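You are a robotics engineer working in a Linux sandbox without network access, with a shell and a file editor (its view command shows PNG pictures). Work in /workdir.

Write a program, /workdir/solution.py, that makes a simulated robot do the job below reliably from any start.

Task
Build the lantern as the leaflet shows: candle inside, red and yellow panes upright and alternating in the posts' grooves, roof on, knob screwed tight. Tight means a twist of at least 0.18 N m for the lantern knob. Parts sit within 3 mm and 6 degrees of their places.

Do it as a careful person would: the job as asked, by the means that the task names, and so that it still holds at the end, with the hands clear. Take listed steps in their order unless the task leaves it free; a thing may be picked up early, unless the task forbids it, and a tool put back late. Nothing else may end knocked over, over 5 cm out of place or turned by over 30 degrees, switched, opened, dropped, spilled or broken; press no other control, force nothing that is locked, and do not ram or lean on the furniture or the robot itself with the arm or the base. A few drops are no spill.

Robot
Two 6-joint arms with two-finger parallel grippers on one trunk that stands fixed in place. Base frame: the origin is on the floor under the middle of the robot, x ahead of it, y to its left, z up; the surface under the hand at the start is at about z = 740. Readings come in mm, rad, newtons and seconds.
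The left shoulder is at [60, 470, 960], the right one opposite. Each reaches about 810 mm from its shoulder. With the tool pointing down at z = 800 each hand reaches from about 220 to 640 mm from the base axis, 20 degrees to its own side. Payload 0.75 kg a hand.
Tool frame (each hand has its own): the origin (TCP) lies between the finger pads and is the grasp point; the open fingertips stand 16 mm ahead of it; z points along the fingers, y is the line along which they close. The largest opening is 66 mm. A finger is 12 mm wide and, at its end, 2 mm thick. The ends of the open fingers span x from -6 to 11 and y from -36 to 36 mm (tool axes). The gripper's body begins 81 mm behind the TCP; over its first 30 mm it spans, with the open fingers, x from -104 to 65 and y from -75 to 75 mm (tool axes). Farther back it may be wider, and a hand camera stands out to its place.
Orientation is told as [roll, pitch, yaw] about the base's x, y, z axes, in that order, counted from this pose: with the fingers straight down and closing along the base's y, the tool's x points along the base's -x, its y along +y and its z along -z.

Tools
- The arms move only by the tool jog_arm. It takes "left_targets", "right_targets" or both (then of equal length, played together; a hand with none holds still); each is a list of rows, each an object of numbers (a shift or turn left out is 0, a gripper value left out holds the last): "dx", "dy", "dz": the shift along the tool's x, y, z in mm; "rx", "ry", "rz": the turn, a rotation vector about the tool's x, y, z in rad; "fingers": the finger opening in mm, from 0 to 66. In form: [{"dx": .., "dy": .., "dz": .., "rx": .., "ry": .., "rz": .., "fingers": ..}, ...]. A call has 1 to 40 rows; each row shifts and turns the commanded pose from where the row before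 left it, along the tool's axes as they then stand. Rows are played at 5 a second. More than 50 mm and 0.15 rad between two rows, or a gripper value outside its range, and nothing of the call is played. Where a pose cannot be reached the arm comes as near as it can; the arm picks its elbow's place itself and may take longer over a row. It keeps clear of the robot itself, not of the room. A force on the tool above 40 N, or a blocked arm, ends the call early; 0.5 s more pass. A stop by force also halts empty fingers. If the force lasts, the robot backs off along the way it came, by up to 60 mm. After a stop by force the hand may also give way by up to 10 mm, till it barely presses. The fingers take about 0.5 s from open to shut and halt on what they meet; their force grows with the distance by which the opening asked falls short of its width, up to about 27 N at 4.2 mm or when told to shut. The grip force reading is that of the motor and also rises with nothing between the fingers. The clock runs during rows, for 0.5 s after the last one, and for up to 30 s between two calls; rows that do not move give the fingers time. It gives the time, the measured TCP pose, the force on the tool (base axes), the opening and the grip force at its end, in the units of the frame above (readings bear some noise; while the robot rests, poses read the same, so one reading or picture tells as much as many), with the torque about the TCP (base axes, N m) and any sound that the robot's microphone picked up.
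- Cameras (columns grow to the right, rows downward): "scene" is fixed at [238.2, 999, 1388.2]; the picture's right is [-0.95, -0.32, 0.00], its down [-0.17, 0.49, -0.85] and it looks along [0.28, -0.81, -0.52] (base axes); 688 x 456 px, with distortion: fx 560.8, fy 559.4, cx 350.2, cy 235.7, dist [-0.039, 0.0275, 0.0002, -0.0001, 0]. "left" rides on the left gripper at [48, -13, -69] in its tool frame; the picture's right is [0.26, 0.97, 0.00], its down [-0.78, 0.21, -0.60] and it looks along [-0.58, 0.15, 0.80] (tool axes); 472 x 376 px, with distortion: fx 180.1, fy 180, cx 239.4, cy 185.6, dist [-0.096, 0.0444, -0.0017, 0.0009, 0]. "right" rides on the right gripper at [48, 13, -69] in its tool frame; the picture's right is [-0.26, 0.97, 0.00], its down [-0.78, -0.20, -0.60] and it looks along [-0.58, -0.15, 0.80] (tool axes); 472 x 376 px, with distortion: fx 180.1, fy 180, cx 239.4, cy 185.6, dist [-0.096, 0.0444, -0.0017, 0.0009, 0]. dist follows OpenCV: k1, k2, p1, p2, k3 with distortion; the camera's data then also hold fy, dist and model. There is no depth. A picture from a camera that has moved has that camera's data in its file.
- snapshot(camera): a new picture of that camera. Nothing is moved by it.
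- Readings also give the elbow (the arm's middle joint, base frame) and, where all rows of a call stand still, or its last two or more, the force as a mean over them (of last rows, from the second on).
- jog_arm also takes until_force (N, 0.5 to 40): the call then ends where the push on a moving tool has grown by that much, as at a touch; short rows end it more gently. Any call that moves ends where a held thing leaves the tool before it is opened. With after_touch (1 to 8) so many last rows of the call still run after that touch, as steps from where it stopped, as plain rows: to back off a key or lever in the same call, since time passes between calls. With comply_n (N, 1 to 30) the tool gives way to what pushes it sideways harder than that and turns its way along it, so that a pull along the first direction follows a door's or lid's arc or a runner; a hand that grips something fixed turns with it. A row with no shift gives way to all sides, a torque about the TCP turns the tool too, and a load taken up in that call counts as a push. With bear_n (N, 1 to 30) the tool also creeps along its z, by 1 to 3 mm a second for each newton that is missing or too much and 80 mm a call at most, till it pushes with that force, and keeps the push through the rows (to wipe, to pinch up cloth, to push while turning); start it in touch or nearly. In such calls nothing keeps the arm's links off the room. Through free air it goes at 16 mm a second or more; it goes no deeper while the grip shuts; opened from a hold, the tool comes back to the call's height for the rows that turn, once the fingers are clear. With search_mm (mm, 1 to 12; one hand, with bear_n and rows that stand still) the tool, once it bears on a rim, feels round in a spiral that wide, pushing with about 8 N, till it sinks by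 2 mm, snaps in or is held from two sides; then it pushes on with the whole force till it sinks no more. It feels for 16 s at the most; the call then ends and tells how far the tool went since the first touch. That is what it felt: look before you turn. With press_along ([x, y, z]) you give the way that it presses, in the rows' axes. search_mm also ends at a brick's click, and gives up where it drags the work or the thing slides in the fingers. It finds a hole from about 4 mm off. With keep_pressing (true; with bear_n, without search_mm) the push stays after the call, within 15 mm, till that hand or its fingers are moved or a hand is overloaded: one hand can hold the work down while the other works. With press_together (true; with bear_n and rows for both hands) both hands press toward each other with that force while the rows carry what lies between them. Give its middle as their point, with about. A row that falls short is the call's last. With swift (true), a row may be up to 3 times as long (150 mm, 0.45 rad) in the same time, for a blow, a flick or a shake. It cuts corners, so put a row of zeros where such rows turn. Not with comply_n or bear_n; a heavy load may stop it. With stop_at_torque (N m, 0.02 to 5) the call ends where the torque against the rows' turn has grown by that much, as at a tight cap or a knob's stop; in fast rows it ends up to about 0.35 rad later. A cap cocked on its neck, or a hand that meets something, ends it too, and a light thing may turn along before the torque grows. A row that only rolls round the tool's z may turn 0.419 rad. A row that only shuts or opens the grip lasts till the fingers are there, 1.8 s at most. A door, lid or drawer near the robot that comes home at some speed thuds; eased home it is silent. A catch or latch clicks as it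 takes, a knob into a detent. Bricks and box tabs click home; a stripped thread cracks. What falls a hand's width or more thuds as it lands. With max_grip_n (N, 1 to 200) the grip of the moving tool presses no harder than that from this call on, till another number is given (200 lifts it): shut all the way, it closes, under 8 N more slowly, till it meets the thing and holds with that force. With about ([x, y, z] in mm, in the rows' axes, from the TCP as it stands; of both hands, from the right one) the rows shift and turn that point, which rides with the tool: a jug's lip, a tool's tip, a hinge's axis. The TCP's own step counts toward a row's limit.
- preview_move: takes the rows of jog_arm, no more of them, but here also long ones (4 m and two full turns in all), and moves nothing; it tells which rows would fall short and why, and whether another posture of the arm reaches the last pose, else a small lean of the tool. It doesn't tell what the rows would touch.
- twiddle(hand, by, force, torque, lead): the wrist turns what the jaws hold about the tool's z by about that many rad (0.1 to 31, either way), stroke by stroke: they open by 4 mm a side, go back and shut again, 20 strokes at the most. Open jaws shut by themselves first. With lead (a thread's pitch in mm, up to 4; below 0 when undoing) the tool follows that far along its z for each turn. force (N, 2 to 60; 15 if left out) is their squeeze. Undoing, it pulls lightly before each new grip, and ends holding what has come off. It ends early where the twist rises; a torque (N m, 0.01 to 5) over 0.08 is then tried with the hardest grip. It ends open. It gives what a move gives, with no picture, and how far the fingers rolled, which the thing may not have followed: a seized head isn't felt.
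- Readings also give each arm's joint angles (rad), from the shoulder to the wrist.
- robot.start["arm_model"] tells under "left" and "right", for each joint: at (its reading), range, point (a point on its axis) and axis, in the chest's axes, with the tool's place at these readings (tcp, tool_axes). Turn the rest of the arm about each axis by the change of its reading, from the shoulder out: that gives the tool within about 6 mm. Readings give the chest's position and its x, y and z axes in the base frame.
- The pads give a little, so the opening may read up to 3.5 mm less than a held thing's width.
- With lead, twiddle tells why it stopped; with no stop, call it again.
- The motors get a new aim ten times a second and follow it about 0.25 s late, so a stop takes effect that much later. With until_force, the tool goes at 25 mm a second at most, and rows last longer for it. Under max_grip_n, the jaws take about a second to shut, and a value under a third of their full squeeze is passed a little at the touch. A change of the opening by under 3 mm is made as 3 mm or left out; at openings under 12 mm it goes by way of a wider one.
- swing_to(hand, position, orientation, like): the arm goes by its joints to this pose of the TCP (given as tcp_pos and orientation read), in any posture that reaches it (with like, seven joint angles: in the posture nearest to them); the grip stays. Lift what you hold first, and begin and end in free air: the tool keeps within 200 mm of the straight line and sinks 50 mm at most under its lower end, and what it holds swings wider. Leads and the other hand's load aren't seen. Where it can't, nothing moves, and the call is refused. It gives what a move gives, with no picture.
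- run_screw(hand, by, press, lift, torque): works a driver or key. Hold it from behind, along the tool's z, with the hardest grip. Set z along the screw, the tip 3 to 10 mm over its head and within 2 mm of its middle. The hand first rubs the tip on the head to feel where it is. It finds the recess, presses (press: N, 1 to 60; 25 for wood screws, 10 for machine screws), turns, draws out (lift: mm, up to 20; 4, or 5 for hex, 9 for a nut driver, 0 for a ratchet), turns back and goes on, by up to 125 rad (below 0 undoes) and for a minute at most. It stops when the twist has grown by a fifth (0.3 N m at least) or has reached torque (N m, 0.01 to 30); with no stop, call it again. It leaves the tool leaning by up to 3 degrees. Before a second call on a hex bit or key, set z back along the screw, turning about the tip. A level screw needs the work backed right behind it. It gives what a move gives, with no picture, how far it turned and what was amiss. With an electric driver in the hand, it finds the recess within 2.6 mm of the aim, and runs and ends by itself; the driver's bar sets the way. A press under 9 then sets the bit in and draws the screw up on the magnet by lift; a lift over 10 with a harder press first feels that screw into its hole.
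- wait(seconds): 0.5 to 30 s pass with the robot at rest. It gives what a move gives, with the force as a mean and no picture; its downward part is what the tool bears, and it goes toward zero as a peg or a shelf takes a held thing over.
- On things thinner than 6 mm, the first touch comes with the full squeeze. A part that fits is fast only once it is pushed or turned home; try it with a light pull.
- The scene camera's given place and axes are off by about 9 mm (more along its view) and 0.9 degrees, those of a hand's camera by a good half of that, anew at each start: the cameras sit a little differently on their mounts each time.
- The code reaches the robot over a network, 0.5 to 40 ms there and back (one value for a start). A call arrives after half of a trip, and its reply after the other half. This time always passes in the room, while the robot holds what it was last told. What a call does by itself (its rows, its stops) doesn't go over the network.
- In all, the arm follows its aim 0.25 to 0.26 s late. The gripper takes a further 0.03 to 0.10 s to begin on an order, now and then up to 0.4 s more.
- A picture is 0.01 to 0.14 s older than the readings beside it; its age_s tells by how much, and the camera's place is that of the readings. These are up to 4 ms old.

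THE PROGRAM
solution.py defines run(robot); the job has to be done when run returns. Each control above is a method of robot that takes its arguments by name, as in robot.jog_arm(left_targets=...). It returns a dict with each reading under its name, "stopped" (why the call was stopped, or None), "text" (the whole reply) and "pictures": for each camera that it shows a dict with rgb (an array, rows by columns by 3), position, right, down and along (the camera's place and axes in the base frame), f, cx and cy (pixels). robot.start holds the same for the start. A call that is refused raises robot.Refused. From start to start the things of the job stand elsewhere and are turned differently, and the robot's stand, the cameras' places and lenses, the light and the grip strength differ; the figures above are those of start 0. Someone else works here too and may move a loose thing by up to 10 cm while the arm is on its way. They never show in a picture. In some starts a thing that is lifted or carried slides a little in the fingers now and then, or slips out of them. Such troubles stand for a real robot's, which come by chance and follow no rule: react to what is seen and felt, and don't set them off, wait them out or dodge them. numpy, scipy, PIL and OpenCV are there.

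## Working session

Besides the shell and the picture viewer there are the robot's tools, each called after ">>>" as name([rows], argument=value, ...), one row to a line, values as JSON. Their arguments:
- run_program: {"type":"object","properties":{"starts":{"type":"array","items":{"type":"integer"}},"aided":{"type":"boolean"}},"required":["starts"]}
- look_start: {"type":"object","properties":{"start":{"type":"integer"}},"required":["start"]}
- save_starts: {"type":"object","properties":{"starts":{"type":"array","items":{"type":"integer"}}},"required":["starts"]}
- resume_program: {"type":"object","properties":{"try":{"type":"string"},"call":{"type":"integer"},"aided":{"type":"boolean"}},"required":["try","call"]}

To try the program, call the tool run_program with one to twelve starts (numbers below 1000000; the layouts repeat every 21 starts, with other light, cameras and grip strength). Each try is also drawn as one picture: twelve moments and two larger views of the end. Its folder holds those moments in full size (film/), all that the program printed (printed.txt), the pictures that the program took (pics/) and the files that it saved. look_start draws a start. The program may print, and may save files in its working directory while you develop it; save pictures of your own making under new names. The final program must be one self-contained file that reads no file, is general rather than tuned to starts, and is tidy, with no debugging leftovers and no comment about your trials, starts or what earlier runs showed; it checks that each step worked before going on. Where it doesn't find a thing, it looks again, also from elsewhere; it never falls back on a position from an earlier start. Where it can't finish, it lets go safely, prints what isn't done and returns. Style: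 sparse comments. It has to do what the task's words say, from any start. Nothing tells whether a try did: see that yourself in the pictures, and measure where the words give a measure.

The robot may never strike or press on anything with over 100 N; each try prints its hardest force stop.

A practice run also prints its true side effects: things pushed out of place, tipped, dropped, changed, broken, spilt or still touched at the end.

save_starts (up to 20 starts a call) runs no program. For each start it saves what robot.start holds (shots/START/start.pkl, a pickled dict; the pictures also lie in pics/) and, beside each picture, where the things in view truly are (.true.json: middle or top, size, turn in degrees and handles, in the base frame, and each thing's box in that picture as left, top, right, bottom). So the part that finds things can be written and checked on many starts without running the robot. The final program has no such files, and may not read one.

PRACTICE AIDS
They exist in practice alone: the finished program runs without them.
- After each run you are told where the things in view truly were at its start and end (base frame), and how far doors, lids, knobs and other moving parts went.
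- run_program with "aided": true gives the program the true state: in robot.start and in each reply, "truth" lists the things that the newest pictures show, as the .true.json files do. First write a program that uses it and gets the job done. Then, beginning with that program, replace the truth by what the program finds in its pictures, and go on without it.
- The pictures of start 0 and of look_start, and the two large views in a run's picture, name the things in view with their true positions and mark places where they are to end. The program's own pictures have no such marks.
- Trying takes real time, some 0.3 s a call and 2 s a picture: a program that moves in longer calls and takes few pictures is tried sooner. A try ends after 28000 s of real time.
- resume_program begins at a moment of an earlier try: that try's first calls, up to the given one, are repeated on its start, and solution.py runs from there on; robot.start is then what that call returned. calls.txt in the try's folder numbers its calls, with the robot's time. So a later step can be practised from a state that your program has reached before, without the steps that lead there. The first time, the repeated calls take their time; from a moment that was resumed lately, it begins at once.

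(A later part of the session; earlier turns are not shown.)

```bash
cd /workdir && cat src/e_space.py src/f_cell.py src/g_plans.py
```

```text
# ---------------------------------------------------------------- keeping clear

def strain(q):
    """How awkward a posture is: stretched out, or near a wrist's limit or dead point."""
    _, shoulder, elbow, swivel, pitch, roll = q.T
    cost = ((np.maximum([shoulder - .9, .95 - elbow, .7 - pitch, pitch - 1.65, abs(roll) - 2.5], 0) / .3) ** 2).sum(0)
    fine = ((q > [-2, -1.5, .48, -2.4, .3, -2.82]) & (q < [2, 1.12, 2.75, 2.4, 2, 2.82])).all(-1)
    return np.where(fine, cost + (swivel / 1.8) ** 2 + (roll / 4) ** 2, np.inf)


def station(T):
    """A tool pose as the wrist's place and three angles."""
    return np.r_[apply(T, (0, 0, -HAND)), lean_of(T)]


def station_pose(s):
    return leaning(s[:3], *s[3:]) @ lift(HAND)


def steps(a, b):
    return np.linspace(a, b, int(np.abs((b - a) / [.04, .04, .05, .08, .08, .12]).max()) + 2)[1:]


class Space:
    """The things round one arm, as they stand now."""

    def __init__(self, cell, arm, ignore=(), alone=False):
        self.arm = arm
        planes = [(UP[None], np.array([TABLE_Z])), (np.array([[-1, 0, 0], UP]), np.array([-cell.wall(), 1150]))]
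        planes += [(solid.normals, solid.offsets) for solid in STAND.solids]
        other = cell.other(arm)
        for body in cell.placed():
            T = body.pose()
            if body.root().holder is not arm and body.root() not in ignore and body not in ignore:
                for solid in body.shape.solids:
                    normals = solid.normals @ T[:3, :3].T
                    planes.append((normals, solid.offsets + normals @ T[:3, 3]))
        self.normals, self.offsets = (np.concatenate(v) for v in zip(*planes))
        self.starts = np.cumsum([0] + [len(offsets) for _, offsets in planes[:-1]])
        self.other = None if alone else other.balls(other.q, other.pose(), other.opening)

    def gaps(self, B):
        gaps = np.maximum.reduceat(self.normals @ B[:, :3].T - self.offsets[:, None], self.starts).min(0)
        if self.other is not None:
            gaps = np.minimum(gaps, (cdist(B[:, :3], self.other[:, :3]) - self.other[:, 3]).min(1))
        return gaps - B[:, 3]

    def cost(self, poses, opening):
        """How hard it is for the hand to pass through these poses in turn."""
        postures = self.arm.solve(np.array(poses))
        worst, room = strain(postures).max(), np.inf
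        if worst == np.inf or np.abs(np.diff(postures, axis=0)).max() > 1.2:
            return np.inf
        for q, T in zip(postures, poses):
            B = self.arm.balls(q, T, opening)
            gaps = self.gaps(B)
            if gaps.min() < .5:
                return np.inf
            room = min(room, gaps[B[:, 3] > 8].min())
        return worst + (max(14 - room, 0) / 9) ** 2


class Route:
    """The search for a free way between two postures. On a level way the tool keeps its tilt."""

    def __init__(self, space, start, goal, opening, load, level=False):
        self.space, self.arm, self.opening, self.load, self.level = space, space.arm, opening, load, level
        self.start, self.goal = start, goal
        self.ends = [(B, space.gaps(B).min()) for B in map(self.balls, (start, goal))]

    def balls(self, q):
        return self.arm.balls(q, self.arm.pose_at(q), self.opening, self.load)

    def free(self, way):
        for q in [*way[::4], *way]:
            B = self.balls(q)
            due = min(14, *[room - 1.5 + .15 * norm(B[:, :3] - end[:, :3]).max() for end, room in self.ends])
            if self.space.gaps(B).min() < due:
                return False
        return True

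    def ladder(self, q):
        """Postures straight above one another, drawn inward where the arm's reach ends."""
        s, rungs = station(self.arm.pose_at(q)), [q]
        out = s[:3] - self.arm.shoulder
        for z in np.arange(out[2] + 20, 420, 20):
            reach = np.sqrt(max(585, norm(out)) ** 2 - z * z)
            s[:3] = self.arm.shoulder + np.r_[out[:2] * min(reach / norm(out[:2]), 1), z]
            exact = self.arm.solve(station_pose(s))
            q = np.clip(exact, LOW + .05, HIGH - .05)
            if not np.abs(q - rungs[-1]).max() < .5 or (self.level and norm(q - exact) > 0) or not self.free([q]):
                break
            rungs.append(q)
        return rungs, out[2] + 20 * np.arange(len(rungs))

    def bridge(self, a, b, detour):
        if not self.level:
            middle = np.clip((a + b) / 2 + detour * [.2, .2, .25, .5, .4, .3], LOW + .15, HIGH - .15)
            return np.vstack([steps(a, middle), steps(middle, b)])
        A, B = station(self.arm.pose_at(a)), station(self.arm.pose_at(b))
        B[3] = A[3] + min(wrap(B[3] - A[3]) + np.array([-2, 0, 2]) * np.pi,
                          key=lambda spin: abs(spin + (b - a) @ [-1, 0, 0, .5, 0, 1]))
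        t = np.linspace(0, 1, int(norm((B - A) / [15, 15, 15, .05, .05, .05])) + 8)[1:, None]
        S = A + t * (B - A) + np.sin(np.pi * t) * detour * [70, 70, 0, .5, 0, 0]
        way = self.arm.solve(np.array([station_pose(s) for s in S]))
        return way if within_limits(way) and np.abs(np.diff([a, *way, b], axis=0)).max() < .3 else None

    def find(self, attempts=300):
        (up, ups), (down, downs) = self.ladder(self.start), self.ladder(self.goal)
        rng, floor = np.random.default_rng(0), max(ups[0], downs[0])
        heights = [-np.inf, min(ups[0], downs[0]) + 60, *np.arange(floor, max(ups[-1], downs[-1]) + 40, 40)]
        for attempt in range(attempts):
            height = heights[attempt % len(heights)]
            i, j = min(np.searchsorted(ups, height), len(up) - 1), min(np.searchsorted(downs, height), len(down) - 1)
            bridge = self.bridge(up[i], down[j], rng.normal(0, min(attempt // len(heights) / 4, 1.3), 6))
            if bridge is not None and self.free(bridge):
                return np.array([*up[:i + 1], *bridge, *down[:j][::-1]])
        return None

    def pace(self, way):
        """Spreads a way over rows, slower near things and at its ends."""
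        B = np.array([self.balls(q) for q in way])
        length = norm(np.diff(B[..., :3], axis=0)).max(1)
        gone = np.cumsum(length) - length / 2
        room = np.array([self.space.gaps(b).min() for b in B])
        speed = np.minimum(.4 * (room[1:] + room[:-1]), 8 + .5 * np.minimum(2 * gone, length.sum() - gone))
        rows = np.maximum(length / np.clip(speed, 9, 25 if self.level else 46), norm(np.diff(way, axis=0)) / .14)
        clock = np.r_[0, np.cumsum(rows + 1e-6)]
        return np.array([np.interp(np.linspace(0, clock[-1], int(clock[-1]) + 2)[1:], clock, q) for q in way.T]).T
# ---------------------------------------------------------------- the work place

ON_TABLE = np.array([1, 1, 0, 0, 0, .007])
IN_HAND = np.array([.8, .15, .8, .005, .02, .01])
SEATED = np.array([.2, .2, .2, .006, .006, .015])


class Cell:
    """The robot and everything on the table."""

    def __init__(self, robot):
        self.robot, self.belief = robot, Belief()
        self.left, self.right = self.arms = [Arm(robot, self.belief, name) for name in ('left', 'right')]
        told = View(robot.start['pictures']['scene']).told
        self.scene = Camera(self.belief, 'scene', None, told, [7, 7, 12, .014, .014, .014])
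        self.bodies, self.span = [], None
        self.base, self.roof = self.body('base', BASE), self.body('roof', ROOF)
        self.candle, self.knob = self.body('candle', CANDLE), self.body('knob', KNOB)
        self.post_rack, self.pane_rack = self.body('post rack', POST_RACK), self.body('pane rack', PANE_RACK)
        self.posts = [self.body(f'post {k}', POST) for k in range(6)]
        self.panes = [self.body(f'pane {k}', PANES['red' if k % 2 else 'yellow']) for k in range(6)]

    def body(self, name, shape):
        self.bodies.append(Body(self.belief, name, shape))
        return self.bodies[-1]

    def placed(self):
        return [b for b in self.bodies if b.seat is not None]

    def other(self, arm):
        return self.right if arm is self.left else self.left

    def held(self, arm):
        return next((b for b in self.bodies if b.holder is arm), None)

    def bulk(self, body, frame):
        """The points of a thing and of what it bears, in a frame."""
        return np.vstack([np.zeros((0, 3))] + [apply(inv(frame) @ b.pose(), b.shape.points)
                                               for b in self.placed() if body in (b, b.root())])

    def wall(self):
        """Behind the parts stand the leaflet and the stores."""
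        return 2000 if self.span is None else self.span[1, 0] + 60

    def floor_gaps(self, points, ignore):
        """How far points on the table are from the things that stand on it."""
        gaps = np.full(points.shape[:-1], 500.0)
        for body in self.placed():
            if body.holder is None and body not in ignore:
                sides = ConvexHull(apply(body.pose(), body.shape.corners)[:, :2]).equations
                gaps = np.minimum(gaps, (points @ sides[:, :2].T + sides[:, 2]).max(-1))
        return gaps

    def picture(self, camera):
        view = View(self.robot.snapshot(camera=camera.name)['pictures'][camera.name])
        view.T = camera.pose()
        return view

    def mask_hands(self, view, camera):
        view.T = camera.pose()
        for arm in self.arms:
            if arm is camera.arm:
                view.hide([(FINGERS[side], arm.pose() @ tf((0, side * arm.opening / 2, 0))) for side in (1, -1)])
            else:
                view.hide_balls(arm.balls(arm.q, arm.pose(), arm.opening))

    def find_fingers(self, arm, view):
        for side, tip in arm.tips.items():
            tip.put(arm, tf((0, side * arm.opening / 2, 0)), [0, .1, 0, 0, 0, 0])
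        absorb(self.belief, view, arm.camera, arm.tips.values(), [])

    def look(self, arm, bodies=None, fingers=False):
        view = self.picture(arm.camera)
        if fingers:
            self.find_fingers(arm, view)
        self.mask_hands(view, arm.camera)
        self.belief.loosen(arm.name + ' zeros', [3e-4] * 6)
        absorb(self.belief, view, arm.camera, self.placed() if bodies is None else bodies, self.placed())
        return view

    def doubt(self, body, scale=1.0):
        """Allows for the thing having shifted since it was last seen."""
        root = body.root()
        if root.holder is None:
            root.loosen(ON_TABLE * scale, tf(root.middle()))
        else:
            root.loosen(IN_HAND * scale, root.holder.pose() @ tf(PINCH))

    def sight(self, arm, *bodies):
        for body in bodies:
            self.doubt(body)
        return self.look(arm)

    def park(self, arm):
        T = leaning((330, arm.side * 520, 1050), 0, 0)
        if norm(arm.pose()[:3, 3] - T[:3, 3]) > 40:
            self.go(arm, T, make_way=False)

    def go(self, arm, T, opening=None, level=False, make_way=True):
        load = self.bulk(self.held(arm), arm.pose())
        route = Route(Space(self, arm), arm.q, arm.joints_for(T), max(opening or 0, arm.opening), load, level)
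        way = route.find(40 if make_way else 300) if route.ends[1][1] > 0 or not make_way else None
        if way is not None:
            return self.moved(arm, arm.follow(route.pace(way), opening))
        if not make_way:
            raise Trouble(f'the {arm.name} arm finds no free way')
        if self.held(self.other(arm)) is None:
            self.park(self.other(arm))
        self.go(arm, T, opening, level, False)

    def move(self, arm, *poses, step=15, learn=.3):
        self.moved(arm, arm.move(poses, step, learn=learn))

    def moved(self, arm, stopped):
        if stopped:
            raise Trouble(f'the {arm.name} arm was stopped: {stopped}')
# ---------------------------------------------------------------- choosing how to carry a thing

class Hold:
    """A way to pinch a thing: the tool's pose in the thing's frame. Only a final hold serves to put it down."""

    def __init__(self, point, heading, tilt, width, cost=0.0, final=True):
        self.pose = leaning(point, heading, np.radians(tilt)) @ tf(-PINCH)
        self.tilt, self.width, self.opening, self.cost, self.final = tilt, width, width + 20, cost, final

    def balls(self, opening):
        B = hand_balls(opening)
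        return np.c_[apply(self.pose, B[:, :3]), B[:, 3]]


class Handling:
    """The holds for a kind of thing, which looks the same after each of so many equal turns."""

    def __init__(self, holds, spins, level=False):
        self.holds, self.spins, self.level = holds, circle(spins), level

    @lru_cache(None)
    def passes(self, given):
        """The (cost, hold, spin) with which the other hand can take the thing over."""
        options, A = [], given.balls(given.width)
        for hold in () if self.level else self.holds:
            B = np.vstack([hold.balls(hold.width), hold.balls(hold.opening)])
            for spin in self.spins[::max(len(self.spins) // 8, 1)]:
                gaps = cdist(A[:, :3], B[:, :3] @ rz(spin).T) - A[:, 3:] - B[:, 3]
                fingers, hands = gaps.min(), gaps[np.ix_(A[:, 3] > 11, B[:, 3] > 11)].min()
                if fingers > 5 and hands > 20:
                    options.append((hold.cost + (max(45 - hands, 0) / 25) ** 2 + max(9 - fingers, 0) / 3, hold, spin))
        return options


class Grasp:
    """One hand's turn at a thing. If it takes over from the other hand, meeting is where that one holds it."""

    def __init__(self, arm, hold, spin):
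        self.arm, self.hold, self.spin, self.meeting = arm, hold, turn(rz(spin)), None


class Plan:
    def __init__(self, cost, body, grasps, target=None):
        self.cost, self.body, self.grasps, self.target = cost, body, grasps, target

    def __lt__(self, other):
        return self.cost < other.cost


def cheapest(plans):
    return min((plan for plan in plans if plan), default=None)


def axis_holds(height, width, tilts, headings=(0,), final=True):
    return [Hold((0, 0, height), heading, tilt, width, cost, final)
            for tilt, cost in tilts.items() for heading in headings]


BASE_HANDLING = Handling(axis_holds(
    ROD_TOP - 26, 6, {0: .3, -15: .2, 20: .5, -30: 0, -45: 0, -60: .3, -75: 1, 40: 1.5, 60: 2.5, 75: 3},
    circle(3) / 6), 6, level=True)
ROOF_HANDLING = Handling(axis_holds(
    47, 34, {0: 0, -15: .4, 15: .4, -30: 1, 30: 1, -42: 2, 42: 2}, circle(3) / 6), 6, level=True)
CANDLE_HANDLING = Handling(
    axis_holds(55, 32, {-60: 0, 60: .3, 72: .6}) + axis_holds(36, 32, {60: .3, 72: .6})
    + axis_holds(58, 32, {0: 0, -25: 0, 25: 0, -45: .2, 45: .2}), 24)
KNOB_HANDLING = Handling(
    [Hold((-PINCH[0], 0, 10), 0, 0, 28)]
    + axis_holds(9, 28, {90: 0, -90: 0, 110: .3, -110: .3, 130: .8, -128: .8, 70: .5, -70: .5, 180: 0}, final=False)
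    + axis_holds(11, 28, {25: .3, -25: .3, 45: .6, -38: .6}, final=False), 24)
POST_HANDLING = Handling([Hold((0, 0, POST_TOP - 18), np.pi / 2 + k * SIXTH, tilt, 18, (tilt / 25) ** 2 + (k % 3 > 0))
                          for k in range(6) for tilt in (0, -15, 15, -30, 30)], 1)
PANE_TOP_HOLDS = [Hold((3, 0, PANE_HEIGHT - 16), heading, tilt, 3, cost) for heading, tilt, cost in (
    (0, 0, 0), (0, -12, 0), (0, -25, .6), (0, -38, 1.5), (np.pi, 22, .6), (np.pi, 35, 1.2))]
PANE_HANDLING = Handling(PANE_TOP_HOLDS + [
    Hold((-19, 0, height), heading, tilt, 3, cost, final=False) for heading, tilt, height, cost in (
        (0, 78, 72, 0), (0, 70, 70, .3), (0, 85, 78, .3), (0, 60, 70, .6), (0, 45, 85, 1),
        (np.pi, -60, 80, .5), (np.pi, -45, 85, .8))], 2)

MEETING_TURNS = Rotation.from_euler('yxz', grid(circle(16), (-.35, 0, .35), (-.5, 0, .5))).as_matrix()
MEETING_PLACES = grid((330, 400, 470), (-110, 0, 110), (960, 1040))


class Planner(Cell):
    def cost_to_take(self, space, G, hold):
        if abs(G[2, 1]) > .45:
            return np.inf
        return hold.cost + 6 * abs(G[2, 1]) + space.cost([G @ lift(-50), G @ lift(-22), G, lift(25) @ G], hold.opening)

    def cost_to_place(self, space, G, hold, entry):
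        return space.cost([lift(entry + 20) @ G, lift(entry / 2) @ G, G, G @ lift(-35)], hold.width + 12)

    def meeting(self, spaces, body, giver, taker):
        """The (cost, pose) of the thing in the air at which it passes most easily from hand to hand."""
        tools = {giver.arm: giver.hold.pose, taker.arm: taker.spin @ taker.hold.pose}
        across = apply(tools[self.left], (0, 0, -HAND)) - apply(tools[self.right], (0, 0, -HAND))
        R = MEETING_TURNS @ Rotation.align_vectors([(0, 1, 0)], [across])[0].as_matrix()
        M = np.tile(np.eye(4), (len(MEETING_PLACES), len(R), 1, 1))
        M[..., :3, :3], M[..., :3, 3] = R, MEETING_PLACES[:, None] - R @ giver.hold.pose[:3, 3]
        M = M.reshape(-1, 4, 4)
        tipped = (1 - M[:, 2, 2]) / 2
        guess, best = tipped + sum(strain(arm.solve(M @ G)) for arm, G in tools.items()), (np.inf, None)
        for k in np.argsort(guess)[:40]:
            if guess[k] >= best[0] - .3:
                break
            if spaces[giver.arm].gaps(np.pad(apply(M[k], body.shape.points), ((0, 0), (0, 1)))).min() > 25:
                cost = tipped[k] + sum(spaces[arm].cost([M[k] @ G @ lift(-55), M[k] @ G], 45) for arm, G in tools.items())
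                best = min(best, (cost, M[k]), key=lambda option: option[0])
        return best

    def can_carry(self, space, body, grasp, target, entry):
        G = body.pose() @ grasp.spin @ grasp.hold.pose
        ends = grasp.arm.solve(np.array([lift(25) @ G, lift(entry + 20) @ target @ grasp.hold.pose]))
        return Route(space, *ends, grasp.hold.width, self.bulk(body, G), level=True).find(25) is not None

    def choose(self, body, handling, targets, entry=10, final=False):
        """The easiest plan to bring a thing to one of the (cost, pose) targets, if need be from hand to hand."""
        before, after = ({arm: Space(self, arm, ignore, alone=True) for arm in self.arms} for ignore in ((), [body]))
        queue, done, best = [], set(), Plan(np.inf, body, [])
        for arm in self.arms:
            for hold in handling.holds:
                for spin in handling.spins:
                    cost = self.cost_to_take(before[arm], body.pose() @ turn(rz(spin)) @ hold.pose, hold)
                    heappush(queue, Plan(cost, body, [Grasp(arm, hold, spin)]))
        while queue and queue[0].cost < best.cost - .2:
            plan = heappop(queue)
            last = plan.grasps[-1]
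            if (last.arm, last.hold) in done:
                continue
            if len(plan.grasps) > 1 and last.meeting is None:
                more, last.meeting = self.meeting(after, body, plan.grasps[-2], last)
                heappush(queue, Plan(plan.cost + more, body, plan.grasps))
                continue
            if not handling.level:
                done.add((last.arm, last.hold))
            for cost, T in sorted(targets, key=lambda target: target[0]) if last.hold.final or not final else ():
                if plan.cost + cost >= best.cost - .2:
                    break
                cost += plan.cost + self.cost_to_place(after[last.arm], T @ last.hold.pose, last.hold, entry)
                if cost < best.cost and (not handling.level or self.can_carry(after[last.arm], body, last, T, entry)):
                    best = Plan(cost, body, plan.grasps, T)
            for cost, hold, spin in handling.passes(last.hold):
                heappush(queue, Plan(plan.cost + 3 + cost, body, plan.grasps + [Grasp(self.other(last.arm), hold, spin)]))
        return best if best.grasps else None
```

```bash
cd /workdir && cat src/h_skills.py src/i_job.py; echo ------; cat dev/dbg.py; echo -----; cat dev/mock.py; echo -----; cat solution.py; cat dev/build.py
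```

```text
# ---------------------------------------------------------------- taking and placing

SEARCH = [(0, 0), (0, 0), (0, 1.5), (0, -1.5), (1.5, 0), (-1.5, 0), (0, 0)]


class Hands(Planner):
    def take(self, body, grasp):
        arm, hold = grasp.arm, grasp.hold

        def back(distance):
            return body.pose() @ grasp.spin @ hold.pose @ lift(-distance)

        self.go(arm, back(50), hold.opening)
        self.sight(arm, body)
        self.move(arm, back(24))
        self.sight(arm, body)
        self.move(arm, back(0), step=9)
        arm.settle(back(0), PINCH, 1.2)
        st(arm, 'at ' + body.name, back(0))  #dev
        arm.grip(0)
        st(arm, 'shut', back(0))  #dev
        if not hold.width - 4.5 < arm.opening < hold.width + 3:
            raise Trouble(f'the fingers did not close on the {body.name}')
        off = inv(back(0) @ tf(PINCH)) @ arm.pose() @ tf(PINCH)
        off = tf(off[:3, 3] * [1, 0, 1], ry(rv(off[:3, :3])[1]))
        body.put(arm, inv(hold.pose @ tf(PINCH) @ off @ tf(-PINCH)))
        self.doubt(body)

    def fetch(self, plan):
        """Picks a thing up and passes it on until the last hand of the plan has it."""
        body, arm = plan.body, plan.grasps[0].arm
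        print('fetch', body.name, f'{plan.cost:.1f}', '>'.join(f'{g.arm.name[0]}{g.hold.tilt}' for g in plan.grasps), plan.target[:3, 3].round())  #dev
        self.take(body, plan.grasps[0])
        self.move(arm, lift(38 if body is self.base else 25) @ arm.pose(), step=8, learn=0)
        for grasp in plan.grasps[1:]:
            self.go(arm, grasp.meeting @ inv(body.local()))
            self.sight(arm, body)
            self.take(body, grasp)
            self.withdraw(arm, 55)
            arm = grasp.arm
        return arm

    def withdraw(self, arm, distance=35):
        arm.grip(min(arm.opening + 14, 66))
        self.move(arm, arm.pose() @ lift(-distance), step=12)

    def set_down(self, arm, T, level=False):
        body = self.held(arm)
        self.go(arm, lift(30) @ T @ inv(body.local()), level=level)
        self.sight(arm, body)
        self.move(arm, lift(-1) @ T @ inv(body.local()), step=5, learn=0)
        body.put(None, T)
        self.doubt(body, 2)
        self.withdraw(arm)

    def inspect(self, arm, G):
        """Measures how the held thing sits in the fingers, against bare table close to the tool pose G."""
        body, space = self.held(arm), Space(self, arm)
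        scene = [(b.shape, b.pose()) for b in self.placed() if b is not body] + [(STAND, np.eye(4))]
        eye = (inv(arm.pose()) @ arm.camera.pose())[:3, 3]
        rays = apply(body.local(), body.shape.corners[:, None] + grid(*[(-9, 9)] * 3)).reshape(-1, 3)[::3] - eye
        load, best = self.bulk(body, arm.pose()), (np.inf, G)
        for shift in sorted(grid(*[np.arange(-240, 241, 30)] * 2, (0, 50, 100)), key=norm):
            T, cost = tf(shift) @ G, norm(shift) / 250
            q = arm.solve(T)
            if cost < best[0] and strain(q) < 4 and space.gaps(arm.balls(q, T, arm.opening, load)).min() > 15:
                cost += 5 * (cast(scene, apply(T, eye), rays @ T[:3, :3].T)[0] < 1e8).mean()
                best = min(best, (cost, T), key=lambda option: option[0])
        self.go(arm, best[1])
        self.doubt(body)
        self.look(arm)

    def insert(self, arm, seat, entry, tip=(0, 0, 0), level=False, inspect=False):
        """Lowers the held part into its seat in the base; it begins to engage at the height entry."""
        body = self.held(arm)

        def tool(height, shift=(0, 0)):
            return self.base.pose() @ seat @ tf((*shift, height)) @ inv(body.local())

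        def place():
            return apply(inv(self.base.pose() @ seat) @ body.pose(), tip) - tip

        for shift in SEARCH:
            if inspect:
                self.inspect(arm, tool(entry + 20))
                sp(self, body, seat, tip, 'inspected')  #dev
            else:
                self.doubt(body)
            self.go(arm, tool(entry + 20), level=level)
            for attempt in range(3):
                self.doubt(self.base, 1 if attempt == 0 else .1)
                self.look(arm, [b for b in self.placed() if b is not body or not inspect])
                self.move(arm, *[tool(entry + 18, shift)] * (attempt > 0), tool(entry + 6, shift), step=6, learn=.6)
                sp(self, body, seat, tip, f'over {shift}')  #dev
                if norm(place()[:2] - shift) < 1.3:
                    break
            self.move(arm, tool(entry + 2, shift), tool(entry - 6, shift), step=2.5, learn=0)
            sp(self, body, seat, tip, 'tried')  #dev
            if place()[2] < entry - 3:
                break
            self.move(arm, tool(entry + 20, shift), step=6, learn=0)
        else:
            raise Trouble(f'the {body.name} does not go in')
        self.move(arm, tool(-4), step=9, learn=0)
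        sp(self, body, seat, tip, 'home')  #dev
        if place()[2] > 2.5:
            raise Trouble(f'the {body.name} sticks')
        body.put(self.base, seat, SEATED)
        self.withdraw(arm)
# ---------------------------------------------------------------- the job

ROOF_SEAT = 132.0
KNOB_SEAT = ROOF_SEAT + ROOF_HEIGHT
FLIP = turn(rz(np.pi))


def post_seat(k):
    return turn(rz(k * SIXTH)) @ tf((POST_RING, 0, DECK))


def pane_seat(k):
    return turn(rz((k + .5) * SIXTH)) @ tf((POST_RING * np.cos(SIXTH / 2), 0, DECK), rz(np.pi / 2))


def lying_knob(x, y, yaw):
    return flat(x, y, yaw, TABLE_Z + 14) @ turn(ry(np.pi / 2)) @ lift(-20)


PANE_TOOLS = np.array([[[[lift(h) @ pane_seat(k) @ flip @ hold.pose for h in (0, POST_TOP + 25)]
                         for hold in PANE_TOP_HOLDS] for flip in (np.eye(4), FLIP)] for k in range(6)])


class Job(Hands):
    site = None

    def reach(self, arm, xy):
        return norm(np.asarray(xy)[..., :2] - arm.shoulder[:2])

    def shift(self, plan):
        if plan is None:
            raise Trouble('a part is out of reach')
        self.set_down(self.fetch(plan), plan.target, plan.body is self.base)

    def fit(self, plan, entry, tip=(0, 0, 0)):
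        if plan is None:
            raise Trouble('a part is out of reach')
        seat = inv(self.base.pose()) @ plan.target
        self.insert(self.fetch(plan), seat, entry, tip, plan.body is self.roof, plan.body in self.posts + self.panes)

    # Where things go on the table

    def site_cost(self, T):
        """How hard the left arm finds the work on a base that stands at T."""
        cost = strain(self.left.solve(T @ PANE_TOOLS.reshape(-1, 4, 4))).reshape(PANE_TOOLS.shape[:4]).max(3)
        cost = (cost + [hold.cost for hold in PANE_TOP_HOLDS]).min((1, 2))
        return cost.max() + cost.mean()

    def sites(self):
        """Free places for the base within easy reach of the left arm, as (cost, pose)."""
        (x0, y0), (x1, y1) = self.span
        S = grid(np.arange(x0 + 52, x1 - 100, 10), np.arange(y0 + 100, y1 + 20, 10), circle(6) / 6)
        S = S[(self.reach(self.left, S) < 560) & (self.reach(self.left, S) > 300)]
        corners = ring(100, 6)
        rim = np.linspace(corners, np.roll(corners, 1, 0), 5, endpoint=False).reshape(-1, 2) @ [1, 1j]
        rims = (S[:, :2] @ [1, 1j])[:, None] + rim * np.exp(1j * S[:, 2:])
        small = [b for b in (self.candle, self.knob) if b.holder is None]
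        room = self.floor_gaps(np.stack([rims.real, rims.imag], -1), [self.base, *small]).min(1)
        room = np.minimum(room, self.floor_gaps(S[:, :2], [self.base, *small]))
        cost = ((np.maximum(36 - room, 0) / 16) ** 2 + norm(S[:, :2] - self.base.pose()[:2, 3]) / 150
                + np.maximum(x0 + 80 - S[:, 0], 0) / 30 + np.maximum(S[:, 1] + 60 - y1, 0) / 60
                + sum(2.5 * (norm(S[:, :2] - b.middle()[:2]) < 135) for b in small))
        sites = [(cost[k] + self.site_cost(flat(*S[k])), flat(*S[k])) for k in np.flatnonzero(room > 11)]
        return sorted((site for site in sites if site[0] < np.inf), key=lambda site: site[0])

    def spots(self, body):
        """Free places for a thing that is in the way, better the more room they have."""
        (x0, y0), (x1, y1) = self.span
        size = 100 if body is self.base else 22
        S = grid(np.arange(x0 + size * .6 + 15, x1 - size, 30), np.arange(y0 + size, y1 - size, 30))
        room = self.floor_gaps(S, [body]) - size
        if body is not self.base:
            room = np.minimum(room, norm(S - self.site[:2, 3]) - 100 - size)
        reach = self.reach(self.left, S) if body is self.base else np.minimum(*(self.reach(a, S) for a in self.arms))
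        cost = ((np.maximum((40 if body is self.base else 100) - room, 0) / 45) ** 2 + np.maximum(reach - 500, 0) / 45
                + np.maximum(380 - reach, 0) / 45 + norm(S - body.middle()[:2]) / 400)
        chosen = []
        for k in np.argsort(cost):
            if room[k] > 20 and len(chosen) < 12 and all(norm(S[k] - xy) > 50 for _, xy in chosen):
                chosen.append((cost[k], S[k]))
        return chosen

    def set_aside(self, body, handling):
        rest = lying_knob if body is self.knob and body.pose()[2, 2] < .5 else flat
        self.shift(self.choose(body, handling, [
            (cost, rest(*xy, yaw)) for cost, xy in self.spots(body) for yaw in circle(6)]))

    # The steps

    def place_base(self):
        sites = self.sites()
        if not sites:
            raise Trouble('there is no room for the base within reach')
        cost, self.site = sites[0]
        print('site', self.site[:2, 3].round(), f'cost {cost:.1f} now {self.site_cost(self.base.pose()):.1f}')  #dev
        for body, handling in ((self.candle, CANDLE_HANDLING), (self.knob, KNOB_HANDLING)):
            if body.holder is None and norm(body.middle()[:2] - self.site[:2, 3]) < 135:
                return self.set_aside(body, handling)
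        plan = self.choose(self.base, BASE_HANDLING, [(0, self.site @ turn(rz(a))) for a in circle(6)])
        return self.shift(plan) if plan else self.set_aside(self.base, BASE_HANDLING)

    def mount_candle(self):
        seats = [(0, self.base.pose() @ lift(DECK) @ turn(rz(a))) for a in circle(24)]
        self.fit(self.choose(self.candle, CANDLE_HANDLING, seats, ROD_TOP - DECK, True), ROD_TOP - DECK)

    def free_seats(self, parts, seat):
        taken = [p.seat[:3, 3] for p in parts if p.holder is self.base]
        return [k for k in range(6) if all(norm(seat(k)[:3, 3] - p) > 20 for p in taken)]

    def mount_post(self):
        far = max(self.free_seats(self.posts, post_seat),
                  key=lambda k: self.reach(self.left, (self.base.pose() @ post_seat(k))[:3, 3]))
        target = [(0, self.base.pose() @ post_seat(far))]
        self.fit(cheapest(self.choose(post, POST_HANDLING, target, TENON, True)
                          for post in self.posts if post.holder is not self.base), TENON, (0, 0, -TENON))

    def mount_pane(self):
        def seats(pane):
            return [(0, self.base.pose() @ pane_seat(k) @ flip) for k in self.free_seats(self.panes, pane_seat)
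                    if (pane.shape is PANES['red']) == (k % 2 == 0) for flip in (np.eye(4), FLIP)]

        self.fit(cheapest(self.choose(pane, PANE_HANDLING, seats(pane), POST_TOP, True)
                          for pane in self.panes if pane.holder is not self.base), POST_TOP)

    def mount_roof(self):
        seats = [(0, self.base.pose() @ lift(ROOF_SEAT) @ turn(rz(a))) for a in circle(6)]
        self.fit(self.choose(self.roof, ROOF_HANDLING, seats, 66, True), ROD_TOP - ROOF_SEAT - 6)

    def mount_knob(self):
        seats = [(0, self.base.pose() @ lift(KNOB_SEAT) @ turn(rz(a))) for a in circle(12)]
        self.fit(self.choose(self.knob, KNOB_HANDLING, seats, 15, True), ROD_TOP - KNOB_SEAT)

    def next_step(self):
        def loose(parts):
            return any(part.holder is not self.base for part in parts)

        if self.site_cost(self.base.pose()) > (3 if self.site is None else 12):
            return self.place_base
        for parts, step in (([self.candle], self.mount_candle), (self.posts, self.mount_post),
                            (self.panes, self.mount_pane), ([self.roof], self.mount_roof), ([self.knob], self.mount_knob)):
            if loose(parts):
                return step
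        return None
------
import pickle, time, os
import lantern as LN
from lantern import *
np.set_printoptions(precision=2,suppress=True,linewidth=200)
def draw(view,s=2,tint=True):
    im=cv2.resize(view.rgb[...,::-1],None,fx=s,fy=s,interpolation=cv2.INTER_CUBIC)
    if tint:
        m=cv2.resize((~view.free).astype('uint8'),None,fx=s,fy=s); im[cv2.morphologyEx(m,cv2.MORPH_GRADIENT,np.ones((2,2)))>0]=(255,120,0)
    for b,E in getattr(view,'outlines',{}).items():
        uv=getattr(E,'final',E.uv); miss=np.abs(((uv-E.found)*E.normal).sum(1))
        for u,w,m in zip(uv,E.weight,miss):
            x,y=np.round((u+.5)*s-.5).astype(int); im[max(y,0):y+(2 if s>2 else 1),max(x,0):x+(2 if s>2 else 1)]=(0,255,0) if w>0 and m<1 else (255,0,255)
    return im
class Rec:
    """records all calls"""
    def __init__(s,robot): s.robot=robot; s.log=[('start',{},robot.start)]; s.start=robot.start; s.Refused=robot.Refused; s.truth=robot.start.get('truth'); s.n=0
    def __getattr__(s,n):
        def f(**k):
            r=getattr(s.robot,n)(**k); s.n+=1; s.log.append((n,k,r))
            if r.get('truth'): s.truth=r['truth']
            if r.get('stopped'): print('   STOP',s.n,n,r['stopped'])
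            return r
        return f
    def save(s): pickle.dump(s.log,open('log.pkl','wb'))
    def true(s,name): return [(t['centre'],t['yaw'],t['tilt']) for t in s.truth if name in t['name']]
def hook(rec,quiet=False):
    os.makedirs('ov',exist_ok=True); ab=LN.absorb
    def absorb(belief,view,camera,bodies,backdrop):
        bodies=list(bodies); ab(belief,view,camera,bodies,backdrop)
        for b,E in view.outlines.items(): E.final=view.project(apply(b.pose(),E.X))
        if bodies and 'finger' in bodies[0].name: return
        cv2.imwrite(f'ov/{rec.n:04d}_{camera.name}.jpg',draw(view,3),[1,88])
        if not quiet: print(f'  [{rec.n} {camera.name}]',' '.join(f"{b.name.replace(' ','')}:{b.fit:.2f}/{b.points}" for b in bodies if b.points))
    LN.absorb=absorb
def from_truth(c,T,s=10):
    def one(n): return [t for t in T if n in t['name']]
    sg=[s,s,0,0,0,s/100]
    for b,n in ((c.base,'base'),(c.roof,'roof'),(c.candle,'candle')):
        t=one(n)[0]; b.put(None,flat(*t['centre'][:2],np.radians(t['yaw'])),sg if n!='candle' else [s,s,0,0,0,0])
    t=one('knob')[0]; c.knob.put(None,flat(*t['centre'][:2],np.radians(t['yaw']),754)@turn(ry(np.pi/2))@lift(-20),[0,s,s,.2,0,0])
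    ts=one('post'); c.post_rack.put(None,flat(*np.mean([t['centre'][:2] for t in ts],0),np.radians(ts[0]['yaw'])),sg)
    for k,p in enumerate(c.posts): p.put(c.post_rack,tf((25*(1-2*(k//3)),55*(k%3-1),22.)),[.2,.2,0,.005,.005,.02])
    ts=one('pane'); c.pane_rack.put(None,flat(*np.mean([t['centre'][:2] for t in ts],0),np.radians(ts[0]['yaw']))@tf((0,2.8,0)),sg)
    for k,p in enumerate(c.panes): p.put(c.pane_rack,tf((93*(k%3-1),32*(2*(k//3)-1),8.),rx(.052)),[.4,.3,0,.01,.002,.005])
    X=np.vstack([apply(b.pose(),b.shape.corners) for b in c.bodies])[:,:2]; c.span=np.array([X.min(0),X.max(0)])
def ckpt(c,rec,name,extra=None):
    rb=c.robot; c.robot=None
    for a in c.arms: a.robot=None
    pickle.dump((c,extra),open(f'ck_{name}.pkl','wb')); c.robot=rb
    for a in c.arms: a.robot=rb
    print(f'CKPT {name} call {rec.n}')
def restore(rec,path):
    c,extra=pickle.load(open(path,'rb')); c.robot=rec
    for a in c.arms: a.robot=rec
    for b,sh in [(c.base,BASE),(c.roof,ROOF),(c.candle,CANDLE),(c.knob,KNOB),(c.post_rack,POST_RACK),(c.pane_rack,PANE_RACK)]+[(p,POST) for p in c.posts]: b.shape=sh
    for p in c.panes: p.shape=PANES['red' if p.shape.solids[0].colours[0,1]<.3 else 'yellow']
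    return c,extra
def st(a,tag='',goal=None):
    r=a.reply; T=a.pose(); n=a.name
    e='' if goal is None else (inv(goal)@T)[:3,3].round(1)
    if tag=='shut': print(f"   {tag} t={r['time']:.0f} err={e} w={a.opening} g={a.squeeze}")
def sp(c,body,seat,tip,tag):
    D=inv(c.base.pose()@seat)@body.pose(); a=body.holder; r=a.reply
    x=f" inhand={(c.belief[body.name]*[1,1,1,57,57,57]).round(1)} fit={body.fit:.2f}/{body.points}"
    if tag=='inspected': return print('   insp'+x)
    print(f"   {tag:8s} t={r['time']:.0f} tip={(apply(D,tip)-tip).round(1)} rot={(rv(D[:3,:3])*57.3).round(1)} Fz={r[a.name+'_wrist_force'][2]}"+(x if tag[:4]=='over' and not body.name.startswith(('post','pane')) else ''))
LN.st=st; LN.sp=sp
def near(rec,c,body):
    n=body.name.split()[0]; m=body.middle(); L=sorted(rec.true(n),key=lambda t:norm(t[0]-m)); print('   TRUE',body.name,L[:1],'est',m.round(1),round(np.degrees(yaw_of(body.pose()))))
def calibrate(c):
    big=[c.base,c.roof,c.post_rack,c.pane_rack]
    for a,R in ((c.left,c.post_rack),(c.right,c.pane_rack)):
        p=R.pose()[:3,3]; d=p[:2]-a.shoulder[:2]; h=np.arctan2(d[1],d[0]); p=np.r_[a.shoulder[:2]+unit(d)*min(norm(d),430),1020]
        for i,(dh,t) in enumerate(((0,0),(-1.3*a.side,0),(-2.2*a.side,-.5),(1.2*a.side,-.3))):
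            c.go(a,leaning(p,h+dh,t),40); c.look(a,big if i<2 else None,fingers=True)
        park(c,a)
def park(c,a): c.park(a)
-----
import os; os.environ['OMP_NUM_THREADS']=os.environ['OPENBLAS_NUM_THREADS']='1'
from dbg import *; import lay,sys,io,contextlib,traceback
class Fake:
    Refused=Exception
    def __init__(s,st): s.start=st
rows=[0]
def follow(a,path,fingers=None,**k):
    a.q=np.array(path[-1]); rows[0]+=len(path)+3
    if fingers is not None: a.opening=fingers
def grip(a,o,force=200): a.opening=o if o else a.want; rows[0]+=6
Arm.follow=follow; Arm.grip=grip; Arm.settle=lambda *a,**k:True
LN.st=LN.sp=lambda *a:None
tk=Job.take
def take(c,b,p,*a,**k): p.arm.want=p.hold.width; return tk(c,b,p,*a,**k)
Job.take=take; Job.look=lambda *a,**k:None
def one(s,jit=0):
    c=Job(Fake(pickle.load(open(f'/workdir/shots/{s}/start.pkl','rb')))); from_truth(c,lay.things(s)); rows[0]=0
    for a in c.arms: a.q=a.joints_for(leaning((330,a.side*520,1050),0,0))
    out=io.StringIO(); t0=time.time(); res='ok'
    with contextlib.redirect_stdout(out):
        try:
            for n in range(30):
                step=c.next_step()
                if step is None: break
                step()
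            else: res='LOOP'
        except Trouble as e: res=f'FAIL {step.__name__} {e} @'+'/'.join(f'{f.name}' for f in traceback.extract_tb(e.__traceback__)[2:]).replace('take/take','take')
    L=out.getvalue().splitlines()
    def short(l):
        w=l.replace('[',' ').replace(']',' ').split()
        if w[0]!='fetch': return l
        n=w[1]; cost,ch=w[-5:-3]
        if (n=='post' and float(cost)<3) or (n=='pane' and float(cost)<7) or (n=='roof' and float(cost)<2): return ''
        return f"{n}:{cost}/{ch}"+(f"@{w[-3]}{w[-2]}" if float(w[-1])<760 and n!='base' else '')
    print(s,res,f'cpu{time.time()-t0:.0f} move{rows[0]/5:.0f}s |',' '.join(filter(None,map(short,L))),flush=True)
if __name__=='__main__':
    from multiprocessing import Pool
    S=[int(a) for a in sys.argv[1:]] or range(20)
    with Pool(2) as p: p.map(one,S,1)
-----
import sys,re; sys.path.insert(0,'/workdir/dev')
from dbg import *
def run(robot):
    rec=Rec(robot); hook(rec,True)
    try: go(rec)
    finally: rec.save()
def go(rec):
    c,_=restore(rec,'/workdir/runs/019_start19/ck_roofed.pkl'); k=c.knob
    for a in c.arms: a.read(rec.start)
    seats = [(0, c.base.pose() @ lift(KNOB_SEAT) @ turn(rz(x))) for x in circle(12)]
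    plan=c.choose(k, KNOB_HANDLING, seats, 15, True); a=c.fetch(plan); c.sight(a,k); c.park(c.right)
    seat=inv(c.base.pose())@plan.target
    def tool(h):
        T=c.base.pose()@seat@lift(h)@inv(k.local()); return T
    c.go(a,tool(35)); r=-2.7-a.q[5]; a.roll(r,.4); seat=seat@turn(rz(-r))
    c.sight(a,k,c.base); c.move(a,tool(17),step=6,learn=.6); c.sight(a,k,c.base); sp(c,k,seat,(0,0,0),'over')
    c.move(a,tool(14),tool(9),step=2.5,learn=0); sp(c,k,seat,(0,0,0),'touch')
    def rep(tag):
        D=inv(c.base.pose()@lift(KNOB_SEAT))@k.pose(); r=a.reply
        print(f"{tag:8s} t={r['time']:.0f} knob={D[:3,3].round(1)} q6={a.q[5]:.2f} off={(a.command[5]-a.q[5])*1e3:.0f} F={r['left_wrist_force']} Mz={r['left_moment'][2]} w={a.opening} fit={k.fit:.2f} baseyaw={np.degrees(yaw_of(c.base.pose())):.1f}")
    for n in range(4): a.roll(1.35,.2); rep('turn')
    c.sight(a,k,c.base); rep('seen')
    G=a.pose(); c.move(a,lift(4)@G,step=2,learn=0); rep('pull'); c.move(a,G,step=2,learn=0)
    for n in range(12):
        D=inv(c.base.pose())@k.pose(); k.put(c.base,lift(D[2,3]),[.1,.1,1,.003,.003,0])
        a.grip(40); a.roll(-2.7-a.q[5],.41); c.sight(a,c.base); rep('back')
        G=k.pose()@turn(rz(yaw_of(inv(k.pose())@a.pose()@inv(KNOB_HANDLING.holds[0].pose))))@KNOB_HANDLING.holds[0].pose
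        a.settle(G,PINCH,1.2,3,1.2); a.grip(0); k.put(a,inv(a.pose())@k.pose())
        c.move(a,lift(-2)@a.pose(),learn=0)
        s=a.roll(5.4,.2,stop_at_torque=.12); rep('turned')
        if s: print(a.reply['text'].splitlines()[-3:]); break
    ckpt(c,rec,'snug')
    for n in range(8):
        a.roll(.04,.02); rep('nudge')
        if abs(a.reply['left_moment'][2])>.36: break
    a.grip(40); rep('open'); k.put(c.base,lift(KNOB_SEAT),[.1,.1,1,.003,.003,0]); c.sight(a,c.base); rep('end')
import glob,re,sys
def build(final=False):
    s='\n\n'.join(open(f).read() for f in sorted(glob.glob('/workdir/src/*.py')))
    if final: s=''.join(l for l in s.splitlines(True) if not l.rstrip().endswith('#dev'))
    return s
if __name__=='__main__':
    open('/workdir/dev/lantern.py','w').write(build())
    if 'final' in sys.argv: open('/workdir/solution.py','w').write(build(True))
```

```bash
cd /workdir && python3 dev/build.py && cd dev && cat lay.py && time python3 mock.py
```

```text
import json,glob,pickle,numpy as np,cv2
def things(s):
    L=[]
    for f in sorted(glob.glob(f'/workdir/shots/{s}/pics/*.true.json'),reverse=True):
        j=json.load(open(f)); j=j if isinstance(j,list) else j.get('things',j)
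        for t in j:
            if not any(u['name']==t['name'] and np.allclose(u['centre'],t['centre'],atol=2) for u in L): L.append(t)
    return L
if __name__=='__main__':
    from mont import mont
    ims=[]
    for s in range(20):
        L=things(s); k=.25; im=np.full((200,380,3),255,np.uint8)
        P=lambda p:(int(190-p[1]*k),int(215-p[0]*k))
        for y in (470,-470):
            for r in (490,600): cv2.circle(im,P((60,y)),int(r*k),(200,200,200),1)
        cv2.line(im,P((290,800)),P((290,-800)),(200,200,200))
        for t in L:
            n=t['name']; c=t['centre']; a=np.radians(t['yaw']); d=np.array([np.cos(a),np.sin(a)])
            if 'base' in n: cv2.circle(im,P(c),int(100*k),(0,0,120),2)
            elif 'roof' in n: cv2.circle(im,P(c),int(110*k),(0,0,255),1)
            elif 'candle' in n: cv2.circle(im,P(c),int(17*k),(255,0,0),-1)
            elif 'knob' in n: cv2.arrowedLine(im,P(c[:2]-30*d),P(c[:2]+30*d),(0,140,0),1,tipLength=.4)
        for n,(l,w) in (('post',(100,170)),('pane',(270,110))):
            ts=[t for t in L if n in t['name']]
            if len(ts)!=6: print(s,n,len(ts))
            c=np.mean([t['centre'][:2] for t in ts],0); a=np.radians(ts[0]['yaw']); R=np.array([[np.cos(a),-np.sin(a)],[np.sin(a),np.cos(a)]])
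            cv2.polylines(im,[np.array([P(c+R@[i*l/2,j*w/2]) for i,j in ((1,1),(1,-1),(-1,-1),(-1,1))])],True,(0,120,200),1)
        ims.append(im)
    mont(ims,'/workdir/tmp/m.png',4,1,list(range(20)))
0 FAIL mount_candle a part is out of reach @fit cpu2 move24s | site [430. 172.] cost 4.0 now inf base:0.7/l-45
2 ok cpu18 move653s | site [355.  81.] cost 1.2 now inf base:0.5/l-30 candle:2.2/r60 knob:7.4/r110>l0
3 FAIL mount_candle a part is out of reach @fit cpu1 move23s | site [436. 182.] cost 1.4 now inf base:0.5/l-30
1 ok cpu21 move641s | site [455. 193.] cost 1.2 now inf base:0.4/l-30 candle:1.6/l-45 knob:6.1/r-128>l0
5 FAIL mount_candle a part is out of reach @fit cpu1 move20s | site [404.  93.] cost 2.9 now inf base:0.4/l-30
4 FAIL mount_candle a part is out of reach @fit cpu1 move24s | site [421. 138.] cost 1.5 now inf base:0.5/l-30
6 FAIL mount_knob the right arm finds no free way @fit/fetch/go/go cpu18 move579s | site [527. 198.] cost 4.2 now inf base:0.7/l-45 candle:1.7/l-60 post:4.0/l-15 pane:8.9/r-60>l35 pane:8.9/r-60>l35 knob:8.7/r-110>l0
7 ok cpu20 move642s | site [386. 125.] cost 3.9 now inf base:1.7/r40 candle:2.3/r-45 pane:7.0/r-60>l22 knob:5.4/r110>l0
9 FAIL place_base there is no room for the base within reach @ cpu0 move0s | 
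8 ok cpu19 move698s | site [419. 489.] cost 4.8 now inf base:0.6/l-45 candle:1.5/l-60 pane:8.7/r-45>l35 pane:8.8/r-45>l35 pane:9.1/r-45>l35 knob:8.0/r110>l0
10 FAIL mount_knob the left arm finds no free way @fit/fetch/go/go cpu19 move628s | site [471. 284.] cost 0.8 now 3.8 base:0.4/l-30 candle:10.6/r-25>l72 knob:12.3/l-38>r-128>l0
12 FAIL mount_candle a part is out of reach @fit cpu2 move25s | site [460. 189.] cost 2.1 now inf base:0.7/l-45
13 FAIL mount_post the right arm finds no free way @fit/insert/go/park/go cpu5 move110s | site [402.  56.] cost 4.6 now inf base:0.7/l-45 candle:2.2/r60 post:3.9/l-15
11 ok cpu22 move690s | site [437. 131.] cost 2.4 now inf base:0.5/l-30 candle:2.1/l60 pane:7.5/r-60>l22 knob:7.0/r130>l0
15 FAIL mount_candle a part is out of reach @fit cpu1 move19s | site [462. 259.] cost 0.6 now 3.6 base:0.3/l-30
14 ok cpu19 move660s | site [422. 626.] cost 3.4 now inf base:0.5/l-30 candle:1.4/l-60 knob:5.5/r110>l0
16 ok cpu21 move669s | site [461. 212.] cost 1.4 now inf base:0.6/l-30 candle:1.6/l-60 pane:7.1/r-60>l22 pane:7.1/r-60>l22 knob:7.1/r-110>l0
17 ok cpu19 move619s | site [429. 209.] cost 0.8 now inf base:0.4/l-30 candle:9.1/r-25>l72 knob:5.7/r110>l0
18 FAIL mount_post the right arm finds no free way @fit/insert/go/park/go cpu3 move124s | candle:3.6/r60
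19 ok cpu16 move566s | candle:9.3/r-25>l72 knob:7.1/r-110>l0
real	2m1.379s
user	3m45.367s
sys	0m0.388s
```

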